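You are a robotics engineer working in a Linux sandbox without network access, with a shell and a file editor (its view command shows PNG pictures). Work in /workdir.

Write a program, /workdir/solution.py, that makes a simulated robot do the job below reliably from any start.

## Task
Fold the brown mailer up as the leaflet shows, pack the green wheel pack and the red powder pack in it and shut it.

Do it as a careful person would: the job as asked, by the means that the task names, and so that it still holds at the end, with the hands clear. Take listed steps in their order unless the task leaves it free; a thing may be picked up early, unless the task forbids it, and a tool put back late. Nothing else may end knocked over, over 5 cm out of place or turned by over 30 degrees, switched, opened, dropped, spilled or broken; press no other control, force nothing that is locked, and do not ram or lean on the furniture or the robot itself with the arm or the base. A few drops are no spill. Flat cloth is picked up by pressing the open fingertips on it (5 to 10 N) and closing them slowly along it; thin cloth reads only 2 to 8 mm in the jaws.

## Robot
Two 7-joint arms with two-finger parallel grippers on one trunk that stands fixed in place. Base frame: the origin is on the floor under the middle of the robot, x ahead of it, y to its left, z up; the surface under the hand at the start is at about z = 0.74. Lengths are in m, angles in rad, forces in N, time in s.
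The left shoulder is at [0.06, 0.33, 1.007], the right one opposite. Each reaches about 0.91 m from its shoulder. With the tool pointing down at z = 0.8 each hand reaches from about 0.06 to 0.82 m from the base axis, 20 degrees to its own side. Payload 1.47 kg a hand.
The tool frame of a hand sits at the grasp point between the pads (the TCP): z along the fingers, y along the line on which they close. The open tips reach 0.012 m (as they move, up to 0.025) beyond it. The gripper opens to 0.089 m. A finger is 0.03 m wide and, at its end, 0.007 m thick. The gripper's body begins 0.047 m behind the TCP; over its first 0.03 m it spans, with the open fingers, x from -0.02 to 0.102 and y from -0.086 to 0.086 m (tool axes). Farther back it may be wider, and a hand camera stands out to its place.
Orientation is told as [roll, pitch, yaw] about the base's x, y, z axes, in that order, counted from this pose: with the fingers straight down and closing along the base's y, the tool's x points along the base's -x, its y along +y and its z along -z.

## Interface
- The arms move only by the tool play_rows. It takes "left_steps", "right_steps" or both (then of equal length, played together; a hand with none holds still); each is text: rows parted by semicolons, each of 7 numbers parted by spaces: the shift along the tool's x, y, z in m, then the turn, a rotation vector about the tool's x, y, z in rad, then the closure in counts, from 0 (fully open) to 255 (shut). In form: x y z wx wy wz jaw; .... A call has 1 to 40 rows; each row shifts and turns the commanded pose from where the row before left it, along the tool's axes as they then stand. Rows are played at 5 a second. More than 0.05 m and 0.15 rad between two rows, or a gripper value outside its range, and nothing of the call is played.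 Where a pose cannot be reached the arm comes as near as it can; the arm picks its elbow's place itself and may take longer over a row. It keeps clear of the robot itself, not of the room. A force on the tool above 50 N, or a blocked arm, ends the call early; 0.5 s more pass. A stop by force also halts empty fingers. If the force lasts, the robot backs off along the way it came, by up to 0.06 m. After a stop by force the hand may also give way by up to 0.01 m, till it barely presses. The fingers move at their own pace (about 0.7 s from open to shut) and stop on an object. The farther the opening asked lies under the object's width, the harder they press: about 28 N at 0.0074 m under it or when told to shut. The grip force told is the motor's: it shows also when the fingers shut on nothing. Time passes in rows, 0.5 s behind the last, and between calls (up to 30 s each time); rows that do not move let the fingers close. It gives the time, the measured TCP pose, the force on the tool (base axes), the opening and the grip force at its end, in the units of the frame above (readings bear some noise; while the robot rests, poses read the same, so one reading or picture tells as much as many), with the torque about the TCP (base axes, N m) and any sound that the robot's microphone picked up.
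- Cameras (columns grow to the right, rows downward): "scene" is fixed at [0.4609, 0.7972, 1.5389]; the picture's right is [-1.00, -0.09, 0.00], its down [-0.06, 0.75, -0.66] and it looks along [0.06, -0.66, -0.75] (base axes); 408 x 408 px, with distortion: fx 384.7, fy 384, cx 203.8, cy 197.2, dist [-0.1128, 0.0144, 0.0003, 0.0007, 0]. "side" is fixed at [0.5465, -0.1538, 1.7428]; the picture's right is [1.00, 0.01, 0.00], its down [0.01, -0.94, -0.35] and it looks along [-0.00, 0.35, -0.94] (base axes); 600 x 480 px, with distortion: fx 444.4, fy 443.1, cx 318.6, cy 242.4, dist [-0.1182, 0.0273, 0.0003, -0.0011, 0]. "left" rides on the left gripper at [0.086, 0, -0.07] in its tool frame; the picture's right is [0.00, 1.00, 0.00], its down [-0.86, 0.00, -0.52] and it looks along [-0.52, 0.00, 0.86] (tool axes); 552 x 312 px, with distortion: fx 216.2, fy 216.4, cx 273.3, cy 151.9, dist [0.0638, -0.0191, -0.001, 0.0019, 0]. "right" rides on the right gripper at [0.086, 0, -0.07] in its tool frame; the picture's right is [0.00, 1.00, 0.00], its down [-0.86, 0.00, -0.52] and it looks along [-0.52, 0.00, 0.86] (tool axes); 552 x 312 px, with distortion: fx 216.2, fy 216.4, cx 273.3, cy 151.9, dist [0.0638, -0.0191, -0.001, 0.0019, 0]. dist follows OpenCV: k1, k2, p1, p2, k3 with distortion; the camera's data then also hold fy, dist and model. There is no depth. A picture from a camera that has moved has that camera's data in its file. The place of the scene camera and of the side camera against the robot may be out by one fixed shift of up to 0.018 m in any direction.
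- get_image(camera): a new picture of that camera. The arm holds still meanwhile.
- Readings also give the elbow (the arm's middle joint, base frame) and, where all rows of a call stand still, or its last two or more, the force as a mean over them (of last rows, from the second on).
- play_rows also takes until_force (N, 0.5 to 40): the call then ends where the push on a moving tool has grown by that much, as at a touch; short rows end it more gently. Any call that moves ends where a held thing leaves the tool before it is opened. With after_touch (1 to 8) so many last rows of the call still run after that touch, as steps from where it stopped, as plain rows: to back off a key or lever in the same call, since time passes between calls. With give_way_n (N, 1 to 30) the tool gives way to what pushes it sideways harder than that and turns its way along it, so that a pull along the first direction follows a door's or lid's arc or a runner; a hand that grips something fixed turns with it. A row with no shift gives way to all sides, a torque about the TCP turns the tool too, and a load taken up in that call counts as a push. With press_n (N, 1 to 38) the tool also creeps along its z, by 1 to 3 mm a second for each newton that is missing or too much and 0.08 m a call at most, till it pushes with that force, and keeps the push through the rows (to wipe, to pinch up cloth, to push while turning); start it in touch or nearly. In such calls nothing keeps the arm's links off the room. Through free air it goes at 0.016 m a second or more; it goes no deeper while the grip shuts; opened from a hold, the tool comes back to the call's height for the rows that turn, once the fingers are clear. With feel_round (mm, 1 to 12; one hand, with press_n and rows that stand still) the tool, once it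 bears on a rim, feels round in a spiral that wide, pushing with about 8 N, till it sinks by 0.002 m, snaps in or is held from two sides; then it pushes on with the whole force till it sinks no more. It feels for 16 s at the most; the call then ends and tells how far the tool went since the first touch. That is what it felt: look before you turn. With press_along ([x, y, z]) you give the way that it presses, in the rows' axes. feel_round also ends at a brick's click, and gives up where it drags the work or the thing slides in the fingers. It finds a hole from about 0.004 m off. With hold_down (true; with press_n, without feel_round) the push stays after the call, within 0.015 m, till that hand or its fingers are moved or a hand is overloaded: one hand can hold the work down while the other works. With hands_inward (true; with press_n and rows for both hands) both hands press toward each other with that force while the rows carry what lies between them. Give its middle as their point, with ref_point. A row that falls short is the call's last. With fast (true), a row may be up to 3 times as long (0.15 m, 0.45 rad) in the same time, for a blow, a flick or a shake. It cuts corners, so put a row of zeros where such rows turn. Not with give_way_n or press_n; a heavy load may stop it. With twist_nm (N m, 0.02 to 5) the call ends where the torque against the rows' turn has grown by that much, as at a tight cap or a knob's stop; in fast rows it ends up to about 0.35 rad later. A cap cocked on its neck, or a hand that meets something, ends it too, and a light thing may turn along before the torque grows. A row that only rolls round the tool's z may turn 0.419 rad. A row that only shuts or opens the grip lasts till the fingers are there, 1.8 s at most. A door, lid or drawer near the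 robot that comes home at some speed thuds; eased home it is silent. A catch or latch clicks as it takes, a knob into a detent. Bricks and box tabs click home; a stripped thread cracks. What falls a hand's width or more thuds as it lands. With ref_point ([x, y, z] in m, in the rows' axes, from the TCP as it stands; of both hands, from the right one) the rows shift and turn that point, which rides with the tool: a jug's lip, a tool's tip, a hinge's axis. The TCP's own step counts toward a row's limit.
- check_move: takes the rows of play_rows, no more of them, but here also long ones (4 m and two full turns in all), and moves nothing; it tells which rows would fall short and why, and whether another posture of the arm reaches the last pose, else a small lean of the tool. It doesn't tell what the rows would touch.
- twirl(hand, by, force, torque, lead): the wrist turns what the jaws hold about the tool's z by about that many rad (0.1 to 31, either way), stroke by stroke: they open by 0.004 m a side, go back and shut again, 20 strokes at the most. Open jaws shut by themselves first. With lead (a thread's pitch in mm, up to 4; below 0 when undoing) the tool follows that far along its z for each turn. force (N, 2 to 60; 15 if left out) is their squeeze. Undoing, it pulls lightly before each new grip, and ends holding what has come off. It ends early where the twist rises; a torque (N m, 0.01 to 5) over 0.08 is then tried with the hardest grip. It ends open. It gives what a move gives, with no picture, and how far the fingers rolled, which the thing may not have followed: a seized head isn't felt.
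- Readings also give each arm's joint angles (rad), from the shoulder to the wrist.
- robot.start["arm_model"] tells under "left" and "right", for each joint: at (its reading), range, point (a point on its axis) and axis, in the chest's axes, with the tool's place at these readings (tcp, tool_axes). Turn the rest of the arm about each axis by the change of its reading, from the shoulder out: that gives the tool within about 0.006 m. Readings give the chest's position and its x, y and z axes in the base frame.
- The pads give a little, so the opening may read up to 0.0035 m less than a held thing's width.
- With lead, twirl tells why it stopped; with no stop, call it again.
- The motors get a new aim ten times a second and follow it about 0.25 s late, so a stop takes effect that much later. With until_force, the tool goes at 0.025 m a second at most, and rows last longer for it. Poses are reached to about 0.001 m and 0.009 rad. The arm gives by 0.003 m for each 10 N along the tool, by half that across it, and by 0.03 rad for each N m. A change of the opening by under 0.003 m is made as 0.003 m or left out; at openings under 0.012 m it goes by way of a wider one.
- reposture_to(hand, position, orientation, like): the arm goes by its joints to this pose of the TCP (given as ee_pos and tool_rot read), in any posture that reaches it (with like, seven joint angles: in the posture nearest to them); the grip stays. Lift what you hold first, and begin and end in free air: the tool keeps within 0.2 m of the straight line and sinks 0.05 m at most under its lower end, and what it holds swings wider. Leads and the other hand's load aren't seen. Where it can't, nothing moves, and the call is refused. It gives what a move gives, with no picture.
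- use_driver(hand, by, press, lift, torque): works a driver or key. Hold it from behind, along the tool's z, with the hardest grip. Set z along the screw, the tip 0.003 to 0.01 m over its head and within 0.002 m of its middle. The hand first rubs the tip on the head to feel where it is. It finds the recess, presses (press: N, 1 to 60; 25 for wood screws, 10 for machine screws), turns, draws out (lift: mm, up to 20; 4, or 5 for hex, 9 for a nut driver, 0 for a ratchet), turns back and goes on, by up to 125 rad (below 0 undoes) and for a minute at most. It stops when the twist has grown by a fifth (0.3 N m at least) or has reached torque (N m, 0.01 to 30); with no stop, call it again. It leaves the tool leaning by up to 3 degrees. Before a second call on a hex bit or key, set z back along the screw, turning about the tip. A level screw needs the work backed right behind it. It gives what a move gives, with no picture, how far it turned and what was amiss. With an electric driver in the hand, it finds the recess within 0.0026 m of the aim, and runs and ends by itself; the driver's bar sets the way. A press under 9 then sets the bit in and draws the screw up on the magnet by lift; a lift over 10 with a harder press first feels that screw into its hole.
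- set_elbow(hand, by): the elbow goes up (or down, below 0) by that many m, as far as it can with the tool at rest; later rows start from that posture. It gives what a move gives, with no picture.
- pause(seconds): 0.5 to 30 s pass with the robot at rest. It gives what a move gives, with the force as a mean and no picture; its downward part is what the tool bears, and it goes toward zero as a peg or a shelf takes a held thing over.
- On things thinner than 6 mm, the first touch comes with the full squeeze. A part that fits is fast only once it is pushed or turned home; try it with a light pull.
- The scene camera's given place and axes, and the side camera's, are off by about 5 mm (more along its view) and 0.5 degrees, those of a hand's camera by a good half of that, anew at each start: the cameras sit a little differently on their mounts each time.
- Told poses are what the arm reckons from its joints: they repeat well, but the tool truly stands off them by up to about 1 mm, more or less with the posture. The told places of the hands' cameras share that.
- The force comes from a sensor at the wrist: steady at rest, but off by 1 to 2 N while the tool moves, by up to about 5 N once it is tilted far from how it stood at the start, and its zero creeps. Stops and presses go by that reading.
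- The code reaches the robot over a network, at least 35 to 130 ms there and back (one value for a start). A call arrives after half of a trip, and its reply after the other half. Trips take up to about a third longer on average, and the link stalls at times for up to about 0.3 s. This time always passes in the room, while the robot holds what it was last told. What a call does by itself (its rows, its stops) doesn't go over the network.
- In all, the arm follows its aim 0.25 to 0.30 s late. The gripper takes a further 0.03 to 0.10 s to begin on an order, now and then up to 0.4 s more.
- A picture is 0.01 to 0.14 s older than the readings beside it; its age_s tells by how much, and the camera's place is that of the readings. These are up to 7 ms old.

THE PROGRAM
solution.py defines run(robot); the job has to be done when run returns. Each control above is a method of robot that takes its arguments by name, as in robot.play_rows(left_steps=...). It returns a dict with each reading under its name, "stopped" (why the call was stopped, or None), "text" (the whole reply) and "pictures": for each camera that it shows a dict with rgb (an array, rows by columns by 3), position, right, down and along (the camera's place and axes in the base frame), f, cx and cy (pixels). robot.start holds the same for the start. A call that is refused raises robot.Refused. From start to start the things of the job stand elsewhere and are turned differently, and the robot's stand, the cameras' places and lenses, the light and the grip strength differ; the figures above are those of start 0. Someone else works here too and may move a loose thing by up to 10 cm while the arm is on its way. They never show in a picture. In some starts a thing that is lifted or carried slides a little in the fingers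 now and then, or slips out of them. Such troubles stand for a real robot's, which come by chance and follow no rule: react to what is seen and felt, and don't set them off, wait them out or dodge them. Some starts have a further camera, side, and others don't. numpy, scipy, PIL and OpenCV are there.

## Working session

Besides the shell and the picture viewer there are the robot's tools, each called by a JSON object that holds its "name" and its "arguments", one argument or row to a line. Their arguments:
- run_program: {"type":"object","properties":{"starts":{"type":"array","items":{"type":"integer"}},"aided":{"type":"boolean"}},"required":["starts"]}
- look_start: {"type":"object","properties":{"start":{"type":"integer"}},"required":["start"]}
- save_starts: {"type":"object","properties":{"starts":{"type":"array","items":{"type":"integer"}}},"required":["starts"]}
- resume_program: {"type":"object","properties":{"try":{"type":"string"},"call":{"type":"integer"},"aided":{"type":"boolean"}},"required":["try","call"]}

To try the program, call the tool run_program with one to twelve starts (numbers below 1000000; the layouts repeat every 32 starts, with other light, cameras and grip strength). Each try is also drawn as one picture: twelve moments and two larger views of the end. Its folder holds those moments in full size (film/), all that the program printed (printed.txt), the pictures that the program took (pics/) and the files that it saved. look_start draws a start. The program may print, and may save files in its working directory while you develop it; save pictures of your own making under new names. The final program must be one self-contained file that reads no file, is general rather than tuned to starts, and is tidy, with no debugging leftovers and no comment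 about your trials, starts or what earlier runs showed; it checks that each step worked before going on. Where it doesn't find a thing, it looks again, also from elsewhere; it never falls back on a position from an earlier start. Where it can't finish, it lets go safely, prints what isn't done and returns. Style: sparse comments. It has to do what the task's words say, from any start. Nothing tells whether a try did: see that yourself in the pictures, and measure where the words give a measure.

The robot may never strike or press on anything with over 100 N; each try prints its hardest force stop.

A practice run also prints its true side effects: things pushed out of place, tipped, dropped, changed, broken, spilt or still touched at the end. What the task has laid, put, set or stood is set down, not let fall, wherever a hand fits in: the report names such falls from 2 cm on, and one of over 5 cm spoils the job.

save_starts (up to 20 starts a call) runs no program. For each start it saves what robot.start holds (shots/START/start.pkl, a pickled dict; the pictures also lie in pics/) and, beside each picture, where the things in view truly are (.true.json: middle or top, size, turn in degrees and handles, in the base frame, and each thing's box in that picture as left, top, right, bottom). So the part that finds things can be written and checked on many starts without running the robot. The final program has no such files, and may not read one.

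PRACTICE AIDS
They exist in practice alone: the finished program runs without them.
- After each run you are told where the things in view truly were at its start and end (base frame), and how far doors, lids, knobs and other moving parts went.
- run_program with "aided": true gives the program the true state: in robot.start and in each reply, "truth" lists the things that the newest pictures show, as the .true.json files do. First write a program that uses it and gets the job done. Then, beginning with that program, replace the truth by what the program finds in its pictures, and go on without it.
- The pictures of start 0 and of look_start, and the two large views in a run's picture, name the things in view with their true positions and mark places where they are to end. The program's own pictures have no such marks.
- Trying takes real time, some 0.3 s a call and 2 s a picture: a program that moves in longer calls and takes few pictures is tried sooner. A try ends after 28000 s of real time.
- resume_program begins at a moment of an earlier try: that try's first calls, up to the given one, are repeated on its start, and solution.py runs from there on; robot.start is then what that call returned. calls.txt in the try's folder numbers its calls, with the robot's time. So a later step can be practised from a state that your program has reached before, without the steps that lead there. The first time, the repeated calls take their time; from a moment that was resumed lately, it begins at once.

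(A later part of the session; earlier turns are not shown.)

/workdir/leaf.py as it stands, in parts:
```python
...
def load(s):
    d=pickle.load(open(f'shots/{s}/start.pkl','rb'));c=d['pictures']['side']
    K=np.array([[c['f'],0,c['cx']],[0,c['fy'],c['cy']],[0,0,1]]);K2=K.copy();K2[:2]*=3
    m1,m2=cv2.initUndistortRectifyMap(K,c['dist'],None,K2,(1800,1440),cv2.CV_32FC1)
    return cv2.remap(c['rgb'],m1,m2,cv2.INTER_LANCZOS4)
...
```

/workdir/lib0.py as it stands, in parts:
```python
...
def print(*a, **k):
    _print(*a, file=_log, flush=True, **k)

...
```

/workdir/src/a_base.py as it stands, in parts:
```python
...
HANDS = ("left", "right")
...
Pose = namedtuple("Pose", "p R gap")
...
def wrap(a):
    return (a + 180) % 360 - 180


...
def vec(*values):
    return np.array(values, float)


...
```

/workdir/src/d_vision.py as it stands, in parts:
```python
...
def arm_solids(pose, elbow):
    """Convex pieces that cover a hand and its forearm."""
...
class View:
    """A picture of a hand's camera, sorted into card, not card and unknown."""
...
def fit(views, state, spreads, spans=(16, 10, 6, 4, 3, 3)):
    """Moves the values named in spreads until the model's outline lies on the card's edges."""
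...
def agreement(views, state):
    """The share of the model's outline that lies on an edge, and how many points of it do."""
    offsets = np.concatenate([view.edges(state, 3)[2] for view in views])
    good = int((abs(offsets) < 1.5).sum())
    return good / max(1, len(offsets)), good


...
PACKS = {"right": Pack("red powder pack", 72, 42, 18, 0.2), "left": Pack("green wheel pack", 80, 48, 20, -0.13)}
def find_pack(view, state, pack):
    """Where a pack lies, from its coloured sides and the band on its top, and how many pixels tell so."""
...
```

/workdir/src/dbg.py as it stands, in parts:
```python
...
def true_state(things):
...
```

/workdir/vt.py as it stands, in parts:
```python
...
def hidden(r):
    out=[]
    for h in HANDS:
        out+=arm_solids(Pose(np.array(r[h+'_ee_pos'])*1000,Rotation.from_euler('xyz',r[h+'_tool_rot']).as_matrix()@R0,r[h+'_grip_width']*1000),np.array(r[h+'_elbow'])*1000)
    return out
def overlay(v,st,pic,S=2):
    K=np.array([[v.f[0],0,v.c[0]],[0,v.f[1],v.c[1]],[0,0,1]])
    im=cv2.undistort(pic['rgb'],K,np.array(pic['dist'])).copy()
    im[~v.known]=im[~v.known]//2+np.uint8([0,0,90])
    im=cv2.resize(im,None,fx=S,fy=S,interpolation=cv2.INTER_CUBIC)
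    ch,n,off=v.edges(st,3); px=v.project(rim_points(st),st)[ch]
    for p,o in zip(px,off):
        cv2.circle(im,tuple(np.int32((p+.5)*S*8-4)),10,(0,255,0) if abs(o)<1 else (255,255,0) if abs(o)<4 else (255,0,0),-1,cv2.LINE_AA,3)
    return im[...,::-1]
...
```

{"name": "run_program", "arguments": {
  "starts": [0,1,10,12,14,18,22,24],
  "aided": true
}}

```text
start 0: the program ran to its end; ended at 21 s after 20 calls; force stops 0; side effects: none; picture: runs/051_start0/film.png
truly, at the start (base frame, m): brown mailer middle [0.514, 0.22, 0.741], turned -53.0 degrees; green wheel pack middle [0.508, 0.493, 0.75], turned 175.0 degrees; brown mailer inside top [0.517, 0.222, 0.743], turned -53.0 degrees; red powder pack middle [0.479, -0.151, 0.749], turned -91.0 degrees; brown mailer left inner wall middle [0.404, 0.367, 0.741], turned to 0.0 degrees (shut 90.0, open 0.0); brown mailer left wall top middle [0.425, 0.34, 0.741], turned to 0.0 degrees (shut 90.0, open 0.0); brown mailer left outer wall middle [0.445, 0.312, 0.741], turned to -0.0 degrees (shut 90.0, open 0.0); brown mailer left back ear middle [0.52, 0.353, 0.741], turned to 0.0 degrees (shut 90.0, open 0.0); brown mailer left lid wing middle [0.593, 0.397, 0.741], turned to 0.0 degrees (shut 90.0, open 0.0); brown mailer left front ear middle [0.384, 0.253, 0.741], turned to -0.0 degrees (shut 90.0, open 0.0); brown mailer back wall middle [0.583, 0.271, 0.741], turned to -0.0 degrees (shut 90.0, open 0.0); brown mailer lid middle [0.65, 0.321, 0.741], turned to -0.0 degrees (shut 90.0, open 0.0); brown mailer front wall middle [0.445, 0.169, 0.741], turned to 0.0 degrees (shut 90.0, open 0.0); brown mailer tuck flap middle [0.714, 0.368, 0.741], turned to -0.0 degrees (shut 90.0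, open 0.0); brown mailer right front ear middle [0.508, 0.086, 0.741], turned to -0.0 degrees (shut 90.0, open 0.0); brown mailer right back ear middle [0.643, 0.186, 0.741], turned to 0.0 degrees (shut 90.0, open 0.0)
truly, at the end (base frame, m): brown mailer middle [0.514, 0.22, 0.741], turned -53.0 degrees; green wheel pack middle [0.508, 0.493, 0.75], turned 175.0 degrees; brown mailer inside top [0.517, 0.222, 0.743], turned -53.0 degrees; red powder pack middle [0.479, -0.151, 0.749], turned -91.0 degrees; brown mailer right outer wall middle [0.582, 0.127, 0.741], turned to -0.0 degrees (shut 90.0, open 0.0); brown mailer left lid wing middle [0.593, 0.397, 0.741], turned to 0.0 degrees (shut 90.0, open 0.0); brown mailer right wall top middle [0.603, 0.099, 0.741], turned to 0.0 degrees (shut 90.0, open 0.0); brown mailer right front ear middle [0.508, 0.086, 0.741], turned to -0.0 degrees (shut 90.0, open 0.0); brown mailer left back ear middle [0.52, 0.353, 0.741], turned to 0.0 degrees (shut 90.0, open 0.0); brown mailer right inner wall middle [0.624, 0.072, 0.741], turned to 0.0 degrees (shut 90.0, open 0.0); brown mailer right back ear middle [0.643, 0.186, 0.741], turned to 0.0 degrees (shut 90.0, open 0.0); brown mailer lid middle [0.65, 0.321, 0.741], turned to -0.0 degrees (shut 90.0, open 0.0); brown mailer front wall middle [0.445, 0.169, 0.741], turned to 0.0 degrees (shut 90.0, open 0.0); brown mailer back wall middle [0.583, 0.271, 0.741], turned to -0.0 degrees (shut 90.0, open 0.0); brown mailer left outer wall middle [0.445, 0.312, 0.741], turned to -0.0 degrees (shut 90.0, open 0.0); brown mailer left wall top middle [0.425, 0.34, 0.741], turned to 0.0 degrees (shut 90.0, open 0.0)
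truly, parts that move: brown mailer left inner wall turns from 90 (shut) to 0 (open) degrees: 0 at the start, 0 to 0 on the way, 0 at the end; brown mailer left wall top turns from 90 (shut) to 0 (open) degrees: 0 at the start, 0 to 0 on the way, 0 at the end; brown mailer left outer wall turns from 90 (shut) to 0 (open) degrees: -0 at the start, -0 to -0 on the way, -0 at the end; brown mailer left back ear turns from 90 (shut) to 0 (open) degrees: 0 at the start, 0 to 0 on the way, 0 at the end; brown mailer left lid wing turns from 90 (shut) to 0 (open) degrees: 0 at the start, 0 to 0 on the way, 0 at the end; brown mailer left front ear turns from 90 (shut) to 0 (open) degrees: -0 at the start, -0 to -0 on the way, -0 at the end; brown mailer back wall turns from 90 (shut) to 0 (open) degrees: -0 at the start, -0 to -0 on the way, -0 at the end; brown mailer lid turns from 90 (shut) to 0 (open) degrees: -0 at the start, -0 to -0 on the way, -0 at the end

start 1: the program ran to its end; ended at 24 s after 20 calls; force stops 0; side effects: none; picture: runs/051_start1/film.png
truly, at the start (base frame, m): brown mailer middle [0.631, 0.02, 0.741], turned 40.0 degrees; green wheel pack middle [0.588, 0.316, 0.75], turned 48.0 degrees; brown mailer inside top [0.628, 0.023, 0.743], turned 40.0 degrees; red powder pack middle [0.618, -0.249, 0.749], turned -30.0 degrees; brown mailer right lid wing middle [0.594, 0.211, 0.741], turned to 0.0 degrees (shut 90.0, open 0.0); brown mailer lid middle [0.521, 0.15, 0.741], turned to -0.0 degrees (shut 90.0, open 0.0); brown mailer tuck flap middle [0.469, 0.211, 0.741], turned to -0.0 degrees (shut 90.0, open 0.0); brown mailer right back ear middle [0.655, 0.152, 0.741], turned to 0.0 degrees (shut 90.0,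 open 0.0); brown mailer back wall middle [0.575, 0.086, 0.741], turned to -0.0 degrees (shut 90.0, open 0.0); brown mailer left inner wall middle [0.49, -0.099, 0.741], turned to 0.0 degrees (shut 90.0, open 0.0); brown mailer left wall top middle [0.516, -0.076, 0.741], turned to 0.0 degrees (shut 90.0, open 0.0); brown mailer left lid wing middle [0.448, 0.088, 0.741], turned to 0.0 degrees (shut 90.0, open 0.0); brown mailer left outer wall middle [0.543, -0.054, 0.741], turned to -0.0 degrees (shut 90.0, open 0.0); brown mailer right outer wall middle [0.718, 0.095, 0.741], turned to -0.0 degrees (shut 90.0, open 0.0); brown mailer right wall top middle [0.745, 0.117, 0.741], turned to 0.0 degrees (shut 90.0, open 0.0); brown mailer left front ear middle [0.606, -0.111, 0.741], turned to -0.0 degrees (shut 90.0, open 0.0)
truly, at the end (base frame, m): brown mailer middle [0.631, 0.02, 0.741], turned 40.0 degrees; green wheel pack middle [0.588, 0.316, 0.75], turned 48.0 degrees; brown mailer inside top [0.628, 0.023, 0.743], turned 40.0 degrees; red powder pack middle [0.618, -0.249, 0.749], turned -30.0 degrees; brown mailer right lid wing middle [0.594, 0.211, 0.741], turned to 0.0 degrees (shut 90.0, open 0.0); brown mailer left front ear middle [0.606, -0.111, 0.741], turned to -0.0 degrees (shut 90.0, open 0.0); brown mailer left outer wall middle [0.543, -0.054, 0.741], turned to -0.0 degrees (shut 90.0, open 0.0); brown mailer right back ear middle [0.655, 0.152, 0.741], turned to 0.0 degrees (shut 90.0, open 0.0); brown mailer left wall top middle [0.516, -0.076, 0.741], turned to 0.0 degrees (shut 90.0, open 0.0); brown mailer lid middle [0.521, 0.15, 0.741], turned to -0.0 degrees (shut 90.0, open 0.0); brown mailer front wall middle [0.686, -0.045, 0.741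], turned to 0.0 degrees (shut 90.0, open 0.0); brown mailer left inner wall middle [0.49, -0.099, 0.741], turned to 0.0 degrees (shut 90.0, open 0.0); brown mailer back wall middle [0.575, 0.086, 0.741], turned to -0.0 degrees (shut 90.0, open 0.0); brown mailer tuck flap middle [0.469, 0.211, 0.741], turned to -0.0 degrees (shut 90.0, open 0.0); brown mailer left back ear middle [0.497, 0.018, 0.741], turned to 0.0 degrees (shut 90.0, open 0.0); brown mailer right outer wall middle [0.718, 0.095, 0.741], turned to -0.0 degrees (shut 90.0, open 0.0)
truly, parts that move: brown mailer right lid wing turns from 90 (shut) to 0 (open) degrees: 0 at the start, 0 to 0 on the way, 0 at the end; brown mailer lid turns from 90 (shut) to 0 (open) degrees: -0 at the start, -0 to -0 on the way, -0 at the end; brown mailer tuck flap turns from 90 (shut) to 0 (open) degrees: -0 at the start, -0 to -0 on the way, -0 at the end; brown mailer right back ear turns from 90 (shut) to 0 (open) degrees: 0 at the start, 0 to 0 on the way, 0 at the end; brown mailer back wall turns from 90 (shut) to 0 (open) degrees: -0 at the start, -0 to -0 on the way, -0 at the end; brown mailer left inner wall turns from 90 (shut) to 0 (open) degrees: 0 at the start, 0 to 0 on the way, 0 at the end; brown mailer left wall top turns from 90 (shut) to 0 (open) degrees: 0 at the start, 0 to 0 on the way, 0 at the end; brown mailer left lid wing turns from 90 (shut) to 0 (open) degrees: 0 at the start, 0 to 0 on the way, 0 at the end

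start 10: the program ran to its end; ended at 25 s after 20 calls; force stops 0; side effects: none; picture: runs/051_start10/film.png
truly, at the start (base frame, m): brown mailer middle [0.477, 0.003, 0.741], turned -64.0 degrees; green wheel pack middle [0.59, 0.267, 0.75], turned -136.0 degrees; brown mailer inside top [0.481, 0.005, 0.743], turned -64.0 degrees; red powder pack middle [0.553, -0.345, 0.749], turned 46.0 degrees; brown mailer left wall top middle [0.412, 0.138, 0.741], turned to 0.0 degrees (shut 90.0, open 0.0); brown mailer left inner wall middle [0.398, 0.169, 0.741], turned to 0.0 degrees (shut 90.0, open 0.0); brown mailer left outer wall middle [0.427, 0.107, 0.741], turned to -0.0 degrees (shut 90.0, open 0.0); brown mailer left back ear middle [0.508, 0.133, 0.741], turned to 0.0 degrees (shut 90.0, open 0.0); brown mailer right front ear middle [0.446, -0.127, 0.741], turned to -0.0 degrees (shut 90.0, open 0.0); brown mailer left front ear middle [0.357, 0.06, 0.741], turned to -0.0 degrees (shut 90.0, open 0.0); brown mailer left lid wing middle [0.589, 0.162, 0.741], turned to 0.0 degrees (shut 90.0, open 0.0); brown mailer back wall middle [0.554, 0.04, 0.741], turned to -0.0 degrees (shut 90.0, open 0.0); brown mailer right wall top middle [0.542, -0.132, 0.741], turned to 0.0 degrees (shut 90.0, open 0.0); brown mailer right outer wall middle [0.527, -0.101, 0.741], turned to -0.0 degrees (shut 90.0, open 0.0); brown mailer right inner wall middle [0.557, -0.163, 0.741], turned to 0.0 degrees (shut 90.0, open 0.0); brown mailer front wall middle [0.4, -0.034, 0.741], turned to 0.0 degrees (shut 90.0, open 0.0)
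truly, at the end (base frame, m): brown mailer middle [0.477, 0.003, 0.741], turned -64.0 degrees; green wheel pack middle [0.59, 0.267, 0.75], turned -136.0 degrees; brown mailer inside top [0.481, 0.005, 0.743], turned -64.0 degrees; red powder pack middle [0.553, -0.345, 0.749], turned 46.0 degrees; brown mailer right outer wall middle [0.527, -0.101, 0.741], turned to -0.0 degrees (shut 90.0, open 0.0); brown mailer right wall top middle [0.542, -0.132, 0.741], turned to 0.0 degrees (shut 90.0, open 0.0); brown mailer left back ear middle [0.508, 0.133, 0.741], turned to 0.0 degrees (shut 90.0, open 0.0); brown mailer right inner wall middle [0.557, -0.163, 0.741], turned to 0.0 degrees (shut 90.0, open 0.0); brown mailer left lid wing middle [0.589, 0.162, 0.741], turned to 0.0 degrees (shut 90.0, open 0.0); brown mailer right front ear middle [0.446, -0.127, 0.741], turned to -0.0 degrees (shut 90.0, open 0.0); brown mailer right back ear middle [0.598, -0.054, 0.741], turned to 0.0 degrees (shut 90.0, open 0.0); brown mailer left outer wall middle [0.427, 0.107, 0.741], turned to -0.0 degrees (shut 90.0, open 0.0); brown mailer left wall top middle [0.412, 0.138, 0.741], turned to 0.0 degrees (shut 90.0, open 0.0); brown mailer left inner wall middle [0.398, 0.169, 0.741], turned to 0.0 degrees (shut 90.0, open 0.0); brown mailer back wall middle [0.554, 0.04, 0.741], turned to -0.0 degrees (shut 90.0, open 0.0); brown mailer lid middle [0.63, 0.076, 0.741], turned to -0.0 degrees (shut 90.0, open 0.0)
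truly, parts that move: brown mailer left wall top turns from 90 (shut) to 0 (open) degrees: 0 at the start, 0 to 0 on the way, 0 at the end; brown mailer left inner wall turns from 90 (shut) to 0 (open) degrees: 0 at the start, 0 to 0 on the way, 0 at the end; brown mailer left outer wall turns from 90 (shut) to 0 (open) degrees: -0 at the start, -0 to -0 on the way, -0 at the end; brown mailer left back ear turns from 90 (shut) to 0 (open) degrees: 0 at the start, 0 to 0 on the way, 0 at the end; brown mailer right front ear turns from 90 (shut) to 0 (open) degrees: -0 at the start, -0 to -0 on the way, -0 at the end; brown mailer left front ear turns from 90 (shut) to 0 (open) degrees: -0 at the start, -0 to -0 on the way, -0 at the end; brown mailer left lid wing turns from 90 (shut) to 0 (open) degrees: 0 at the start, 0 to 0 on the way, 0 at the end; brown mailer back wall turns from 90 (shut) to 0 (open) degrees: -0 at the start, -0 to -0 on the way, -0 at the end

start 12: the program ran to its end; ended at 26 s after 20 calls; force stops 0; side effects: none; picture: runs/051_start12/film.png
truly, at the start (base frame, m): brown mailer middle [0.592, -0.053, 0.741], turned 175.0 degrees; green wheel pack middle [0.582, 0.219, 0.75], turned -75.0 degrees; brown mailer inside top [0.592, -0.057, 0.743], turned 175.0 degrees; red powder pack middle [0.578, -0.408, 0.749], turned 90.0 degrees; brown mailer right front ear middle [0.496, 0.039, 0.741], turned to -0.0 degrees (shut 90.0, open 0.0); brown mailer right inner wall middle [0.409, -0.038, 0.741], turned to 0.0 degrees (shut 90.0, open 0.0); brown mailer right wall top middle [0.443, -0.041, 0.741], turned to 0.0 degrees (shut 90.0, open 0.0); brown mailer right outer wall middle [0.478, -0.044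, 0.741], turned to -0.0 degrees (shut 90.0, open 0.0); brown mailer right lid wing middle [0.484, -0.215, 0.741], turned to 0.0 degrees (shut 90.0, open 0.0); brown mailer right back ear middle [0.482, -0.129, 0.741], turned to 0.0 degrees (shut 90.0, open 0.0); brown mailer front wall middle [0.599, 0.032, 0.741], turned to 0.0 degrees (shut 90.0, open 0.0); brown mailer tuck flap middle [0.573, -0.302, 0.741], turned to -0.0 degrees (shut 90.0, open 0.0); brown mailer lid middle [0.579, -0.222, 0.741], turned to -0.0 degrees (shut 90.0, open 0.0); brown mailer back wall middle [0.586, -0.139, 0.741], turned to -0.0 degrees (shut 90.0, open 0.0); brown mailer left lid wing middle [0.674, -0.23, 0.741], turned to 0.0 degrees (shut 90.0, open 0.0)
truly, at the end (base frame, m): brown mailer middle [0.592, -0.053, 0.741], turned 175.0 degrees; green wheel pack middle [0.582, 0.219, 0.75], turned -75.0 degrees; brown mailer inside top [0.592, -0.057, 0.743], turned 175.0 degrees; red powder pack middle [0.578, -0.408, 0.749], turned 90.0 degrees; brown mailer front wall middle [0.599, 0.032, 0.741], turned to 0.0 degrees (shut 90.0, open 0.0); brown mailer lid middle [0.579, -0.222, 0.741], turned to -0.0 degrees (shut 90.0, open 0.0); brown mailer tuck flap middle [0.573, -0.302, 0.741], turned to -0.0 degrees (shut 90.0, open 0.0); brown mailer left lid wing middle [0.674, -0.23, 0.741], turned to 0.0 degrees (shut 90.0, open 0.0); brown mailer right front ear middle [0.496, 0.039, 0.741], turned to -0.0 degrees (shut 90.0, open 0.0); brown mailer back wall middle [0.586, -0.139, 0.741], turned to -0.0 degrees (shut 90.0, open 0.0); brown mailer left front ear middle [0.703, 0.022, 0.741], turned to -0.0 degrees (shut 90.0, open 0.0); brown mailer right lid wing middle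 [0.484, -0.215, 0.741], turned to 0.0 degrees (shut 90.0, open 0.0); brown mailer right outer wall middle [0.478, -0.044, 0.741], turned to -0.0 degrees (shut 90.0, open 0.0); brown mailer left back ear middle [0.689, -0.145, 0.741], turned to 0.0 degrees (shut 90.0, open 0.0); brown mailer left outer wall middle [0.707, -0.062, 0.741], turned to -0.0 degrees (shut 90.0, open 0.0); brown mailer right back ear middle [0.482, -0.129, 0.741], turned to 0.0 degrees (shut 90.0, open 0.0)
truly, parts that move: brown mailer right front ear turns from 90 (shut) to 0 (open) degrees: -0 at the start, -0 to -0 on the way, -0 at the end; brown mailer right inner wall turns from 90 (shut) to 0 (open) degrees: 0 at the start, 0 to 0 on the way, 0 at the end; brown mailer right wall top turns from 90 (shut) to 0 (open) degrees: 0 at the start, 0 to 0 on the way, 0 at the end; brown mailer right outer wall turns from 90 (shut) to 0 (open) degrees: -0 at the start, -0 to -0 on the way, -0 at the end; brown mailer right lid wing turns from 90 (shut) to 0 (open) degrees: 0 at the start, 0 to 0 on the way, 0 at the end; brown mailer right back ear turns from 90 (shut) to 0 (open) degrees: 0 at the start, 0 to 0 on the way, 0 at the end; brown mailer front wall turns from 90 (shut) to 0 (open) degrees: 0 at the start, 0 to 0 on the way, 0 at the end; brown mailer tuck flap turns from 90 (shut) to 0 (open) degrees: -0 at the start, -0 to -0 on the way, -0 at the end

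start 14: the program ran to its end; ended at 26 s after 20 calls; force stops 0; side effects: none; picture: runs/051_start14/film.png
truly, at the start (base frame, m): brown mailer middle [0.606, 0.133, 0.741], turned -151.0 degrees; green wheel pack middle [0.618, 0.434, 0.75], turned -39.0 degrees; brown mailer inside top [0.608, 0.129, 0.743], turned -151.0 degrees; red powder pack middle [0.619, -0.227, 0.749], turned -14.0 degrees; brown mailer right inner wall middle [0.445, 0.044, 0.741], turned to 0.0 degrees (shut 90.0, open 0.0); brown mailer right back ear middle [0.556, 0.009, 0.741], turned to 0.0 degrees (shut 90.0, open 0.0); brown mailer right wall top middle [0.475, 0.06, 0.741], turned to 0.0 degrees (shut 90.0, open 0.0); brown mailer right lid wing middle [0.605, -0.062, 0.741], turned to 0.0 degrees (shut 90.0, open 0.0); brown mailer right outer wall middle [0.505, 0.077, 0.741], turned to -0.0 degrees (shut 90.0, open 0.0); brown mailer right front ear middle [0.474, 0.156, 0.741], turned to -0.0 degrees (shut 90.0, open 0.0); brown mailer front wall middle [0.564, 0.207, 0.741], turned to 0.0 degrees (shut 90.0, open 0.0); brown mailer back wall middle [0.647, 0.058, 0.741], turned to -0.0 degrees (shut 90.0, open 0.0); brown mailer lid middle [0.688, -0.015, 0.741], turned to -0.0 degrees (shut 90.0, open 0.0); brown mailer tuck flap middle [0.727, -0.085, 0.741], turned to -0.0 degrees (shut 90.0, open 0.0); brown mailer left front ear middle [0.656, 0.257, 0.741], turned to -0.0 degrees (shut 90.0, open 0.0); brown mailer left lid wing middle [0.771, 0.031, 0.741], turned to 0.0 degrees (shut 90.0, open 0.0)
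truly, at the end (base frame, m): brown mailer middle [0.606, 0.133, 0.741], turned -151.0 degrees; green wheel pack middle [0.618, 0.434, 0.75], turned -39.0 degrees; brown mailer inside top [0.608, 0.129, 0.743], turned -151.0 degrees; red powder pack middle [0.619, -0.227, 0.749], turned -14.0 degrees; brown mailer right lid wing middle [0.605, -0.062, 0.741], turned to 0.0 degrees (shut 90.0, open 0.0); brown mailer front wall middle [0.564, 0.207, 0.741], turned to 0.0 degrees (shut 90.0, open 0.0); brown mailer left front ear middle [0.656, 0.257, 0.741], turned to -0.0 degrees (shut 90.0, open 0.0); brown mailer right back ear middle [0.556, 0.009, 0.741], turned to 0.0 degrees (shut 90.0, open 0.0); brown mailer lid middle [0.688, -0.015, 0.741], turned to -0.0 degrees (shut 90.0, open 0.0); brown mailer left outer wall middle [0.706, 0.189, 0.741], turned to -0.0 degrees (shut 90.0, open 0.0); brown mailer back wall middle [0.647, 0.058, 0.741], turned to -0.0 degrees (shut 90.0, open 0.0); brown mailer tuck flap middle [0.727, -0.085, 0.741], turned to -0.0 degrees (shut 90.0, open 0.0); brown mailer left wall top middle [0.737, 0.205, 0.741], turned to 0.0 degrees (shut 90.0, open 0.0); brown mailer right front ear middle [0.474, 0.156, 0.741], turned to -0.0 degrees (shut 90.0, open 0.0); brown mailer right outer wall middle [0.505, 0.077, 0.741], turned to -0.0 degrees (shut 90.0, open 0.0); brown mailer left inner wall middle [0.767, 0.222, 0.741], turned to 0.0 degrees (shut 90.0, open 0.0)
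truly, parts that move: brown mailer right inner wall turns from 90 (shut) to 0 (open) degrees: 0 at the start, 0 to 0 on the way, 0 at the end; brown mailer right back ear turns from 90 (shut) to 0 (open) degrees: 0 at the start, 0 to 0 on the way, 0 at the end; brown mailer right wall top turns from 90 (shut) to 0 (open) degrees: 0 at the start, 0 to 0 on the way, 0 at the end; brown mailer right lid wing turns from 90 (shut) to 0 (open) degrees: 0 at the start, 0 to 0 on the way, 0 at the end; brown mailer right outer wall turns from 90 (shut) to 0 (open) degrees: -0 at the start, -0 to -0 on the way, -0 at the end; brown mailer right front ear turns from 90 (shut) to 0 (open) degrees: -0 at the start, -0 to -0 on the way, -0 at the end; brown mailer front wall turns from 90 (shut) to 0 (open) degrees: 0 at the start, 0 to 0 on the way, 0 at the end; brown mailer back wall turns from 90 (shut) to 0 (open) degrees: -0 at the start, -0 to -0 on the way, -0 at the end

start 18: the program ran to its end; ended at 22 s after 20 calls; force stops 0; side effects: none; picture: runs/051_start18/film.png
truly, at the start (base frame, m): brown mailer middle [0.581, 0.054, 0.741], turned -88.0 degrees; green wheel pack middle [0.692, 0.29, 0.75], turned 37.0 degrees; brown mailer inside top [0.585, 0.054, 0.743], turned -88.0 degrees; red powder pack middle [0.63, -0.276, 0.749], turned -20.0 degrees; brown mailer left inner wall middle [0.576, 0.238, 0.741], turned to 0.0 degrees (shut 90.0, open 0.0); brown mailer left wall top middle [0.577, 0.204, 0.741], turned to 0.0 degrees (shut 90.0, open 0.0); brown mailer left outer wall middle [0.578, 0.169, 0.741], turned to -0.0 degrees (shut 90.0, open 0.0); brown mailer left front ear middle [0.494, 0.156, 0.741], turned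 to -0.0 degrees (shut 90.0, open 0.0); brown mailer left back ear middle [0.663, 0.16, 0.741], turned to 0.0 degrees (shut 90.0, open 0.0); brown mailer left lid wing middle [0.748, 0.154, 0.741], turned to 0.0 degrees (shut 90.0, open 0.0); brown mailer front wall middle [0.496, 0.052, 0.741], turned to 0.0 degrees (shut 90.0, open 0.0); brown mailer back wall middle [0.667, 0.056, 0.741], turned to -0.0 degrees (shut 90.0, open 0.0); brown mailer lid middle [0.751, 0.059, 0.741], turned to -0.0 degrees (shut 90.0, open 0.0)
truly, at the end (base frame, m): brown mailer middle [0.581, 0.054, 0.741], turned -88.0 degrees; green wheel pack middle [0.692, 0.29, 0.75], turned 37.0 degrees; brown mailer inside top [0.585, 0.054, 0.743], turned -88.0 degrees; red powder pack middle [0.63, -0.276, 0.749], turned -20.0 degrees; brown mailer right wall top middle [0.585, -0.096, 0.741], turned to 0.0 degrees (shut 90.0, open 0.0); brown mailer left wall top middle [0.577, 0.204, 0.741], turned to 0.0 degrees (shut 90.0, open 0.0); brown mailer left outer wall middle [0.578, 0.169, 0.741], turned to -0.0 degrees (shut 90.0, open 0.0); brown mailer right outer wall middle [0.584, -0.061, 0.741], turned to -0.0 degrees (shut 90.0, open 0.0); brown mailer right inner wall middle [0.586, -0.13, 0.741], turned to 0.0 degrees (shut 90.0, open 0.0); brown mailer left inner wall middle [0.576, 0.238, 0.741], turned to 0.0 degrees (shut 90.0, open 0.0); brown mailer left back ear middle [0.663, 0.16, 0.741], turned to 0.0 degrees (shut 90.0, open 0.0); brown mailer right back ear middle [0.668, -0.047, 0.741], turned to 0.0 degrees (shut 90.0, open 0.0); brown mailer right front ear middle [0.5, -0.052, 0.741], turned to -0.0 degrees (shut 90.0, open 0.0); brown mailer left front ear middle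 [0.494, 0.156, 0.741], turned to -0.0 degrees (shut 90.0, open 0.0); brown mailer back wall middle [0.667, 0.056, 0.741], turned to -0.0 degrees (shut 90.0, open 0.0); brown mailer left lid wing middle [0.748, 0.154, 0.741], turned to 0.0 degrees (shut 90.0, open 0.0)
truly, parts that move: brown mailer left inner wall turns from 90 (shut) to 0 (open) degrees: 0 at the start, 0 to 0 on the way, 0 at the end; brown mailer left wall top turns from 90 (shut) to 0 (open) degrees: 0 at the start, 0 to 0 on the way, 0 at the end; brown mailer left outer wall turns from 90 (shut) to 0 (open) degrees: -0 at the start, -0 to -0 on the way, -0 at the end; brown mailer left front ear turns from 90 (shut) to 0 (open) degrees: -0 at the start, -0 to -0 on the way, -0 at the end; brown mailer left back ear turns from 90 (shut) to 0 (open) degrees: 0 at the start, 0 to 0 on the way, 0 at the end; brown mailer left lid wing turns from 90 (shut) to 0 (open) degrees: 0 at the start, 0 to 0 on the way, 0 at the end; brown mailer front wall turns from 90 (shut) to 0 (open) degrees: 0 at the start, 0 to 0 on the way, 0 at the end; brown mailer back wall turns from 90 (shut) to 0 (open) degrees: -0 at the start, -0 to -0 on the way, -0 at the end

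start 22: the program ran to its end; ended at 24 s after 20 calls; force stops 0; side effects: none; picture: runs/051_start22/film.png
truly, at the start (base frame, m): brown mailer middle [0.564, 0.103, 0.741], turned -123.0 degrees; green wheel pack middle [0.579, 0.419, 0.75], turned -11.0 degrees; brown mailer inside top [0.568, 0.101, 0.743], turned -123.0 degrees; red powder pack middle [0.555, -0.249, 0.749], turned -167.0 degrees; brown mailer left front ear middle [0.549, 0.236, 0.741], turned to -0.0 degrees (shut 90.0, open 0.0); brown mailer front wall middle [0.493, 0.149, 0.741], turned to 0.0 degrees (shut 90.0, open 0.0); brown mailer left outer wall middle [0.626, 0.2, 0.741], turned to -0.0 degrees (shut 90.0, open 0.0); brown mailer right inner wall middle [0.466, -0.052, 0.741], turned to 0.0 degrees (shut 90.0, open 0.0); brown mailer left wall top middle [0.645, 0.23, 0.741], turned to 0.0 degrees (shut 90.0, open 0.0); brown mailer left inner wall middle [0.663, 0.258, 0.741], turned to 0.0 degrees (shut 90.0, open 0.0); brown mailer right wall top middle [0.484, -0.023, 0.741], turned to 0.0 degrees (shut 90.0, open 0.0); brown mailer right outer wall middle [0.503, 0.006, 0.741], turned to -0.0 degrees (shut 90.0, open 0.0); brown mailer right front ear middle [0.438, 0.061, 0.741], turned to -0.0 degrees (shut 90.0, open 0.0); brown mailer right back ear middle [0.58, -0.029, 0.741], turned to 0.0 degrees (shut 90.0, open 0.0); brown mailer left back ear middle [0.691, 0.146, 0.741], turned to 0.0 degrees (shut 90.0, open 0.0); brown mailer right lid wing middle [0.656, -0.068, 0.741], turned to 0.0 degrees (shut 90.0, open 0.0)
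truly, at the end (base frame, m): brown mailer middle [0.564, 0.103, 0.741], turned -123.0 degrees; green wheel pack middle [0.579, 0.419, 0.75], turned -11.0 degrees; brown mailer inside top [0.568, 0.101, 0.743], turned -123.0 degrees; red powder pack middle [0.555, -0.249, 0.749], turned -167.0 degrees; brown mailer left outer wall middle [0.626, 0.2, 0.741], turned to -0.0 degrees (shut 90.0, open 0.0); brown mailer right back ear middle [0.58, -0.029, 0.741], turned to 0.0 degrees (shut 90.0, open 0.0); brown mailer left wall top middle [0.645, 0.23, 0.741], turned to 0.0 degrees (shut 90.0, open 0.0); brown mailer right lid wing middle [0.656, -0.068, 0.741], turned to 0.0 degrees (shut 90.0, open 0.0); brown mailer left front ear middle [0.549, 0.236, 0.741], turned to -0.0 degrees (shut 90.0, open 0.0); brown mailer left inner wall middle [0.663, 0.258, 0.741], turned to 0.0 degrees (shut 90.0, open 0.0); brown mailer left back ear middle [0.691, 0.146, 0.741], turned to 0.0 degrees (shut 90.0, open 0.0); brown mailer right outer wall middle [0.503, 0.006, 0.741], turned to -0.0 degrees (shut 90.0, open 0.0); brown mailer right wall top middle [0.484, -0.023, 0.741], turned to 0.0 degrees (shut 90.0, open 0.0); brown mailer front wall middle [0.493, 0.149, 0.741], turned to 0.0 degrees (shut 90.0, open 0.0); brown mailer back wall middle [0.637, 0.057, 0.741], turned to -0.0 degrees (shut 90.0, open 0.0); brown mailer lid middle [0.707, 0.012, 0.741], turned to -0.0 degrees (shut 90.0, open 0.0)
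truly, parts that move: brown mailer left front ear turns from 90 (shut) to 0 (open) degrees: -0 at the start, -0 to -0 on the way, -0 at the end; brown mailer front wall turns from 90 (shut) to 0 (open) degrees: 0 at the start, 0 to 0 on the way, 0 at the end; brown mailer left outer wall turns from 90 (shut) to 0 (open) degrees: -0 at the start, -0 to -0 on the way, -0 at the end; brown mailer right inner wall turns from 90 (shut) to 0 (open) degrees: 0 at the start, 0 to 0 on the way, 0 at the end; brown mailer left wall top turns from 90 (shut) to 0 (open) degrees: 0 at the start, 0 to 0 on the way, 0 at the end; brown mailer left inner wall turns from 90 (shut) to 0 (open) degrees: 0 at the start, 0 to 0 on the way, 0 at the end; brown mailer right wall top turns from 90 (shut) to 0 (open) degrees: 0 at the start, 0 to 0 on the way, 0 at the end; brown mailer right outer wall turns from 90 (shut) to 0 (open) degrees: -0 at the start, -0 to -0 on the way, -0 at the end

start 24: the program ran to its end; ended at 24 s after 20 calls; force stops 0; side effects: none; picture: runs/051_start24/film.png
truly, at the start (base frame, m): brown mailer middle [0.572, 0.174, 0.741], turned 158.0 degrees; green wheel pack middle [0.594, 0.44, 0.75], turned 101.0 degrees; brown mailer inside top [0.57, 0.17, 0.743], turned 158.0 degrees; red powder pack middle [0.534, -0.215, 0.749], turned 82.0 degrees; brown mailer right inner wall middle [0.402, 0.244, 0.741], turned to 0.0 degrees (shut 90.0, open 0.0); brown mailer right wall top middle [0.433, 0.231, 0.741], turned to 0.0 degrees (shut 90.0, open 0.0); brown mailer tuck flap middle [0.477, -0.057, 0.741], turned to -0.0 degrees (shut 90.0, open 0.0); brown mailer right outer wall middle [0.465, 0.218, 0.741], turned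 to -0.0 degrees (shut 90.0, open 0.0); brown mailer right lid wing middle [0.419, 0.054, 0.741], turned to 0.0 degrees (shut 90.0, open 0.0); brown mailer right front ear middle [0.508, 0.291, 0.741], turned to -0.0 degrees (shut 90.0, open 0.0); brown mailer lid middle [0.507, 0.017, 0.741], turned to -0.0 degrees (shut 90.0, open 0.0); brown mailer right back ear middle [0.444, 0.136, 0.741], turned to 0.0 degrees (shut 90.0, open 0.0); brown mailer left lid wing middle [0.595, -0.019, 0.741], turned to 0.0 degrees (shut 90.0, open 0.0); brown mailer back wall middle [0.539, 0.095, 0.741], turned to -0.0 degrees (shut 90.0, open 0.0); brown mailer front wall middle [0.604, 0.253, 0.741], turned to 0.0 degrees (shut 90.0, open 0.0); brown mailer left back ear middle [0.636, 0.057, 0.741], turned to 0.0 degrees (shut 90.0, open 0.0)
truly, at the end (base frame, m): brown mailer middle [0.572, 0.174, 0.741], turned 158.0 degrees; green wheel pack middle [0.594, 0.44, 0.75], turned 101.0 degrees; brown mailer inside top [0.57, 0.17, 0.743], turned 158.0 degrees; red powder pack middle [0.534, -0.215, 0.749], turned 82.0 degrees; brown mailer left lid wing middle [0.595, -0.019, 0.741], turned to 0.0 degrees (shut 90.0, open 0.0); brown mailer right front ear middle [0.508, 0.291, 0.741], turned to -0.0 degrees (shut 90.0, open 0.0); brown mailer front wall middle [0.604, 0.253, 0.741], turned to 0.0 degrees (shut 90.0, open 0.0); brown mailer lid middle [0.507, 0.017, 0.741], turned to -0.0 degrees (shut 90.0, open 0.0); brown mailer tuck flap middle [0.477, -0.057, 0.741], turned to -0.0 degrees (shut 90.0, open 0.0); brown mailer right outer wall middle [0.465, 0.218, 0.741], turned to -0.0 degrees (shut 90.0, open 0.0); brown mailer left back ear middle [0.636, 0.057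, 0.741], turned to 0.0 degrees (shut 90.0, open 0.0); brown mailer back wall middle [0.539, 0.095, 0.741], turned to -0.0 degrees (shut 90.0, open 0.0); brown mailer right wall top middle [0.433, 0.231, 0.741], turned to 0.0 degrees (shut 90.0, open 0.0); brown mailer right inner wall middle [0.402, 0.244, 0.741], turned to 0.0 degrees (shut 90.0, open 0.0); brown mailer right lid wing middle [0.419, 0.054, 0.741], turned to 0.0 degrees (shut 90.0, open 0.0); brown mailer left front ear middle [0.7, 0.212, 0.741], turned to -0.0 degrees (shut 90.0, open 0.0)
truly, parts that move: brown mailer right inner wall turns from 90 (shut) to 0 (open) degrees: 0 at the start, 0 to 0 on the way, 0 at the end; brown mailer right wall top turns from 90 (shut) to 0 (open) degrees: 0 at the start, 0 to 0 on the way, 0 at the end; brown mailer tuck flap turns from 90 (shut) to 0 (open) degrees: -0 at the start, -0 to -0 on the way, -0 at the end; brown mailer right outer wall turns from 90 (shut) to 0 (open) degrees: -0 at the start, -0 to -0 on the way, -0 at the end; brown mailer right lid wing turns from 90 (shut) to 0 (open) degrees: 0 at the start, 0 to 0 on the way, 0 at the end; brown mailer right front ear turns from 90 (shut) to 0 (open) degrees: -0 at the start, -0 to -0 on the way, -0 at the end; brown mailer lid turns from 90 (shut) to 0 (open) degrees: -0 at the start, -0 to -0 on the way, -0 at the end; brown mailer right back ear turns from 90 (shut) to 0 (open) degrees: 0 at the start, 0 to 0 on the way, 0 at the end
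```

```bash
cd /workdir && cat > vc.py <<'EOF'
from vt import *
exec(open('/workdir/src/dbg.py').read())
np.set_printoptions(precision=2)
import glob
sets={'A':[(-135,200),(-90,200),(0,200)],'B':[(-90,150),(0,200)],'C':['start',(-135,200),(-90,150),(45,200)],'D':[(-135,200),(-90,150),(-45,150),(45,200)]}
for d in sorted(glob.glob('runs/051_*')):
    data=pickle.load(open(d+'/data.pkl','rb')); T=true_state(data[-1][2]['truth'])
    V={(k,h):View(r['pictures'][h],h,hidden(r)) for k,h,r in data}
    err=lambda s: vec(s['x']-T['x'],s['y']-T['y'],wrap(s['yaw']-T['yaw']))
    print(d)
    for name,ks in sets.items():
        vs=[V[k,h] for k in ks for h in HANDS]
        sp={'x':30,'y':30,'yaw':10,**{(h,i):3 if i<3 else .35 for h in HANDS for i in range(6)}}
        st=fit(vs,defaultdict(float,x=T['x']+3,y=T['y']-3,yaw=T['yaw']),sp,(16,10,6,4,3,3,2,2))
        print(' ',name,err(st),'%.2f'%agreement(vs,st)[0],*[err(fit([V[(-90,200),h]],st,dict(x=30,y=30,yaw=10))) for h in HANDS],vec(*(st['left',i] for i in range(6))) if name=='D' else '')
    for h in HANDS:
        t={t['name']:t for t in data[0][2]['truth']}[PACKS[h].name]; out=[]
        for k in ('start',(-135,200),(-90,200),(0,200),(45,200)):
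            p,sc=find_pack(V[k,h],st,PACKS[h])
            out.append('%s/%d'%(np.round([*(p.o[:2]-np.array(t['centre'][:2])*1000),wrap(p.yaw-t['yaw'])]).astype(int),sc) if p else '-')
        print('   ',h,*out)
EOF
time python3 vc.py
```

```text
Traceback (most recent call last):
  File "/workdir/vc.py", line 8, in <module>
    V={(k,h):View(r['pictures'][h],h,hidden(r)) for k,h,r in data}
                                     ~~~~~~^^^
  File "/workdir/vt.py", line 8, in hidden
    out+=arm_solids(Pose(np.array(r[h+'_ee_pos'])*1000,Rotation.from_euler('xyz',r[h+'_tool_rot']).as_matrix()@R0,r[h+'_grip_width']*1000),np.array(r[h+'_elbow'])*1000)
                                  ~^^^^^^^^^^^^^
KeyError: 'left_ee_pos'

real	0m0.597s
user	0m0.630s
sys	0m0.064s
```

```bash
cd /workdir && python3 - <<'EOF'
import pickle
d=pickle.load(open('runs/051_start0/data.pkl','rb'))
print(d[3][2].keys(), d[3][2]['text'])
EOF
cat runs/051_start0/log.txt | cut -c1-150; cat runs/051_start0/calls.txt | head -8
python3 - <<'EOF'
import re
s=open('/workdir/vt.py').read()
s=s.replace("def overlay","""def hid_pic(p):
    Rc=np.column_stack([p[a] for a in ('right','down','along')]); M=np.array([[0,1,0],[-.857,0,-.515],[-.515,0,.857]]).T
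    R=Rc@M.T; t=np.array(p['position'])*1000-R@vec(86,0,-70)
    return arm_solids(Pose(t,R,0),t+vec(-200,0,400))
def overlay""")
open('/workdir/vt.py','w').write(s)
s=open('/workdir/vc.py').read()
s=s.replace("hidden(r)) for","hidden(r) if k=='start' else hid_pic(r['pictures'][h])) for")
open('/workdir/vc.py','w').write(s)
EOF
time python3 vc.py
```

```text
dict_keys(['stopped', 'text', 'taken', 'truth', 'pictures']) taken
  >> c3 ["left joints allow a turn about the tool's z of: [5.236, -0.698]", "right joints allow a turn about the tool's z of: [0.0, -6.283]"]
-135 11.1 {('right', 'outer'): -0.0, ('left', 'wing'): 0.0, ('left', 'back ear'): 0.0, ('right', 'top'): 0.0, ('right', 'front ear'): -0.0, ('right', 
  >> c6 ["left joints allow a turn about the tool's z of: [4.538, -1.571]", "right joints allow a turn about the tool's z of: [0.873, -5.585]"]
-90 13.1 {('right', 'outer'): -0.0, ('left', 'wing'): 0.0, ('right', 'top'): 0.0, ('left', 'back ear'): 0.0, ('right', 'front ear'): -0.0, ('right', '
  >> c9 ["left joints allow a turn about the tool's z of: [4.538, -1.571]", "right joints allow a turn about the tool's z of: [0.873, -5.76]"]
-90 14.4 {('right', 'outer'): -0.0, ('left', 'wing'): 0.0, ('right', 'top'): 0.0, ('right', 'front ear'): -0.0, ('left', 'back ear'): 0.0, ('right', '
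  >> c12 ["left joints allow a turn about the tool's z of: [3.665, -2.443]", "right joints allow a turn about the tool's z of: [1.571, -4.887]"]
-45 16.5 {('right', 'outer'): -0.0, ('left', 'wing'): 0.0, ('left', 'back ear'): 0.0, ('right', 'top'): 0.0, ('right', 'front ear'): -0.0, ('right', '
  >> c15 ["left joints allow a turn about the tool's z of: [2.967, -3.142]", "right joints allow a turn about the tool's z of: [2.443, -4.014]"]
0 18.6 {('right', 'outer'): -0.0, ('left', 'wing'): 0.0, ('right', 'top'): 0.0, ('right', 'front ear'): -0.0, ('left', 'back ear'): 0.0, ('right', 'in
  >> c18 ["left joints allow a turn about the tool's z of: [2.094, -3.84]", "right joints allow a turn about the tool's z of: [3.142, -3.316]"]
45 20.7 {('right', 'outer'): -0.0, ('left', 'wing'): 0.0, ('right', 'top'): 0.0, ('right', 'front ear'): -0.0, ('left', 'back ear'): 0.0, ('right', 'i
1 2.5 s reposture_to
2 9.6 s reposture_to
3 11.1 s play_rows
4 11.2 s get_image
5 11.3 s get_image
6 13.1 s play_rows
7 13.2 s get_image
8 13.3 s get_image
runs/051_start0
  A [-0.45 -0.14  0.31] 0.83 [ 1.24 -1.93  0.93] [-0.43 -0.12  0.25] 
  B [ 0.3   0.55 -0.13] 0.77 [-0.28 -0.07  0.41] [ 0.62  0.51 -0.18] 
  C [-0.94  0.16  0.29] 0.82 [ 0.56 -1.83  0.93] [-0.27 -0.35  0.24] 
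  D [-0.81  0.21  0.24] 0.80 [-0.56 -2.47  0.87] [-0.04 -0.42  0.23] [-0.2  -0.59 -4.67  0.14 -0.13 -0.29]
    left - - - - -
    right [5 1 1]/271 - - [ 1 -4 -1]/471 -
runs/051_start1
  A [1.3  0.37 0.3 ] 0.85 [ 0.13 -0.99 -0.25] [1.21 0.36 0.29] 
  B [0.95 0.72 0.34] 0.78 [-0.26 -1.04 -0.17] [1.25 0.93 0.33] 
  C [1.33 0.05 0.25] 0.83 [ 0.46 -1.16  0.08] [1.46 0.33 0.26] 
  D [1.34 0.35 0.34] 0.78 [ 0.38 -1.25 -0.06] [1.3  0.58 0.32] [-0.25 -0.97  1.77  0.11  0.45 -0.26]
    left [1 3 0]/314 [0 1 1]/378 - - -
    right [6 1 0]/203 - - - -
runs/051_start10
  A [-0.7   0.66 -0.07] 0.75 [ 0.42 -1.16  0.11] [-0.32  0.73 -0.17] 
  B [-0.41  1.    0.1 ] 0.70 [ 0.17  1.17 -0.06] [-0.3   0.97 -0.12] 
  C [-0.12  0.84 -0.09] 0.80 [ 0.9  -0.29  0.18] [-0.17  1.19 -0.13] 
  D [-0.44  1.21 -0.03] 0.76 [ 0.58 -1.19  0.1 ] [-0.52  1.18  0.  ] [ 4.87  1.46  1.94 -0.01  0.28 -0.18]
    left - [ 2 -2  1]/512 - - -
    right - - - [-2 -2  1]/760 [ 0 -3  0]/251
runs/051_start12
  A [ 2.42 -0.14 -0.12] 0.85 [ 0.21 -0.05  0.39] [ 0.7  -0.14  0.42] 
  B [ 1.08 -0.24  0.3 ] 0.82 [ 0.91 -0.87  0.42] [-0.76 -0.35  0.75] 
  C [ 2.38 -0.47 -0.13] 0.85 [ 1.83 -0.78  0.18] [ 0.82 -0.56  0.45] 
  D [ 2.14 -0.35 -0.07] 0.79 [ 0.34 -0.32  0.28] [ 0.6  -0.4   0.43] [ 1.52  1.63 -1.49  0.26  0.17  0.09]
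    left - - - - -
    right - - - [ 0 -2  0]/651 [ 1 -4  1]/323
runs/051_start14
  A [-2.13 -0.4   0.22] 0.76 [-2.09 -0.24  0.24] [ 0.44  1.01 -0.58] 
  B [-2.37 -0.23  0.17] 0.72 [-2.67 -0.35  0.28] [-0.33  1.5  -0.65] 
  C [ 0.1   0.24 -0.24] 0.80 [-1.68 -0.85  0.29] [ 0.86  1.17 -0.49] 
  D [-2.48 -0.71  0.17] 0.72 [-2.52 -0.46  0.23] [-0.46  0.75 -0.57] [3.73 1.23 3.11 0.1  0.11 0.06]
    left - - - - -
    right - - - - -
runs/051_start18
  A [ 0.14 -0.3   0.25] 0.87 [ 0.28 -0.82  0.26] [0.39 0.14 0.2 ] 
  B [0.   0.12 0.03] 0.84 [-0.04  0.12  0.02] [0.1  0.39 0.06] 
  C [-0.08 -0.41  0.13] 0.83 [ 0.02 -0.83  0.16] [ 0.53 -0.25  0.11] 
  D [-0.24 -0.1   0.16] 0.83 [-0.04 -0.58  0.19] [ 0.04 -0.02  0.17] [ 1.45  0.75  5.32 -0.12  0.09 -0.16]
    left - [ 1  2 -1]/328 - - [-3  1  1]/485
    right - - - - -
runs/051_start22
  A [ 0.32 -1.   -0.13] 0.79 [ 0.44 -0.82  0.13] [ 1.86  1.17 -0.47] 
  B [ 0.72 -1.    0.04] 0.77 [ 0.58 -1.03  0.42] [ 1.29 -0.69 -0.1 ] 
  C [ 0.85 -1.02  0.08] 0.80 [ 0.99 -1.08  0.26] [ 2.31  0.98 -0.68] 
  D [ 0.56 -1.15  0.02] 0.77 [ 0.61 -1.    0.17] [ 1.35  1.97 -0.4 ] [ 1.24  1.56  0.54  0.07  0.03 -0.09]
    left - - - - -
    right [ 6 -1  1]/184 - - [-3 -4  2]/508 [-2 -4  0]/321
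runs/051_start24
  A [ 0.5  -1.97 -0.41] 0.80 [-0.15 -1.84 -0.51] [-0.66  0.98  0.15] 
  B [ 0.34 -1.   -0.09] 0.82 [-0.5  -1.43 -0.36] [-1.19  0.15  0.27] 
  C [ 0.23 -1.25 -0.03] 0.86 [ 0.57 -1.75 -0.1 ] [-1.49  0.22  0.37] 
  D [ 0.17 -0.94 -0.  ] 0.79 [ 0.08 -1.26 -0.22] [-1.15  0.25  0.29] [ 3.36  2.01 -0.26  0.02  0.47  0.22]
    left - - - - -
    right - - - [-3 -3 -1]/638 [-2 -4 -1]/332
real	0m21.004s
user	0m20.972s
sys	0m0.277s
```

```bash
cd /workdir && cat > vd.py <<'EOF'
from vt import *
exec(open('/workdir/src/dbg.py').read())
np.set_printoptions(precision=2)
d='runs/051_start14'
data=pickle.load(open(d+'/data.pkl','rb')); T=true_state(data[-1][2]['truth'])
V={(k,h):(View(r['pictures'][h],h,hidden(r) if k=='start' else hid_pic(r['pictures'][h])),r['pictures'][h]) for k,h,r in data}
vs=[v for v,_ in V.values()]
sp={'x':30,'y':30,'yaw':10,**{(h,i):3 if i<3 else .35 for h in HANDS for i in range(6)}}
st=fit(vs,defaultdict(float,x=T['x']+3,y=T['y']-3,yaw=T['yaw']),sp,(16,10,6,4,3,3,2,2))
cv2.imwrite('v/m.png',np.vstack([overlay(V[k][0],st,V[k][1],3) for k in (((-90,150),'left'),((0,200),'right'))]))
EOF
python3 vd.py
```

```text
(no output)
```

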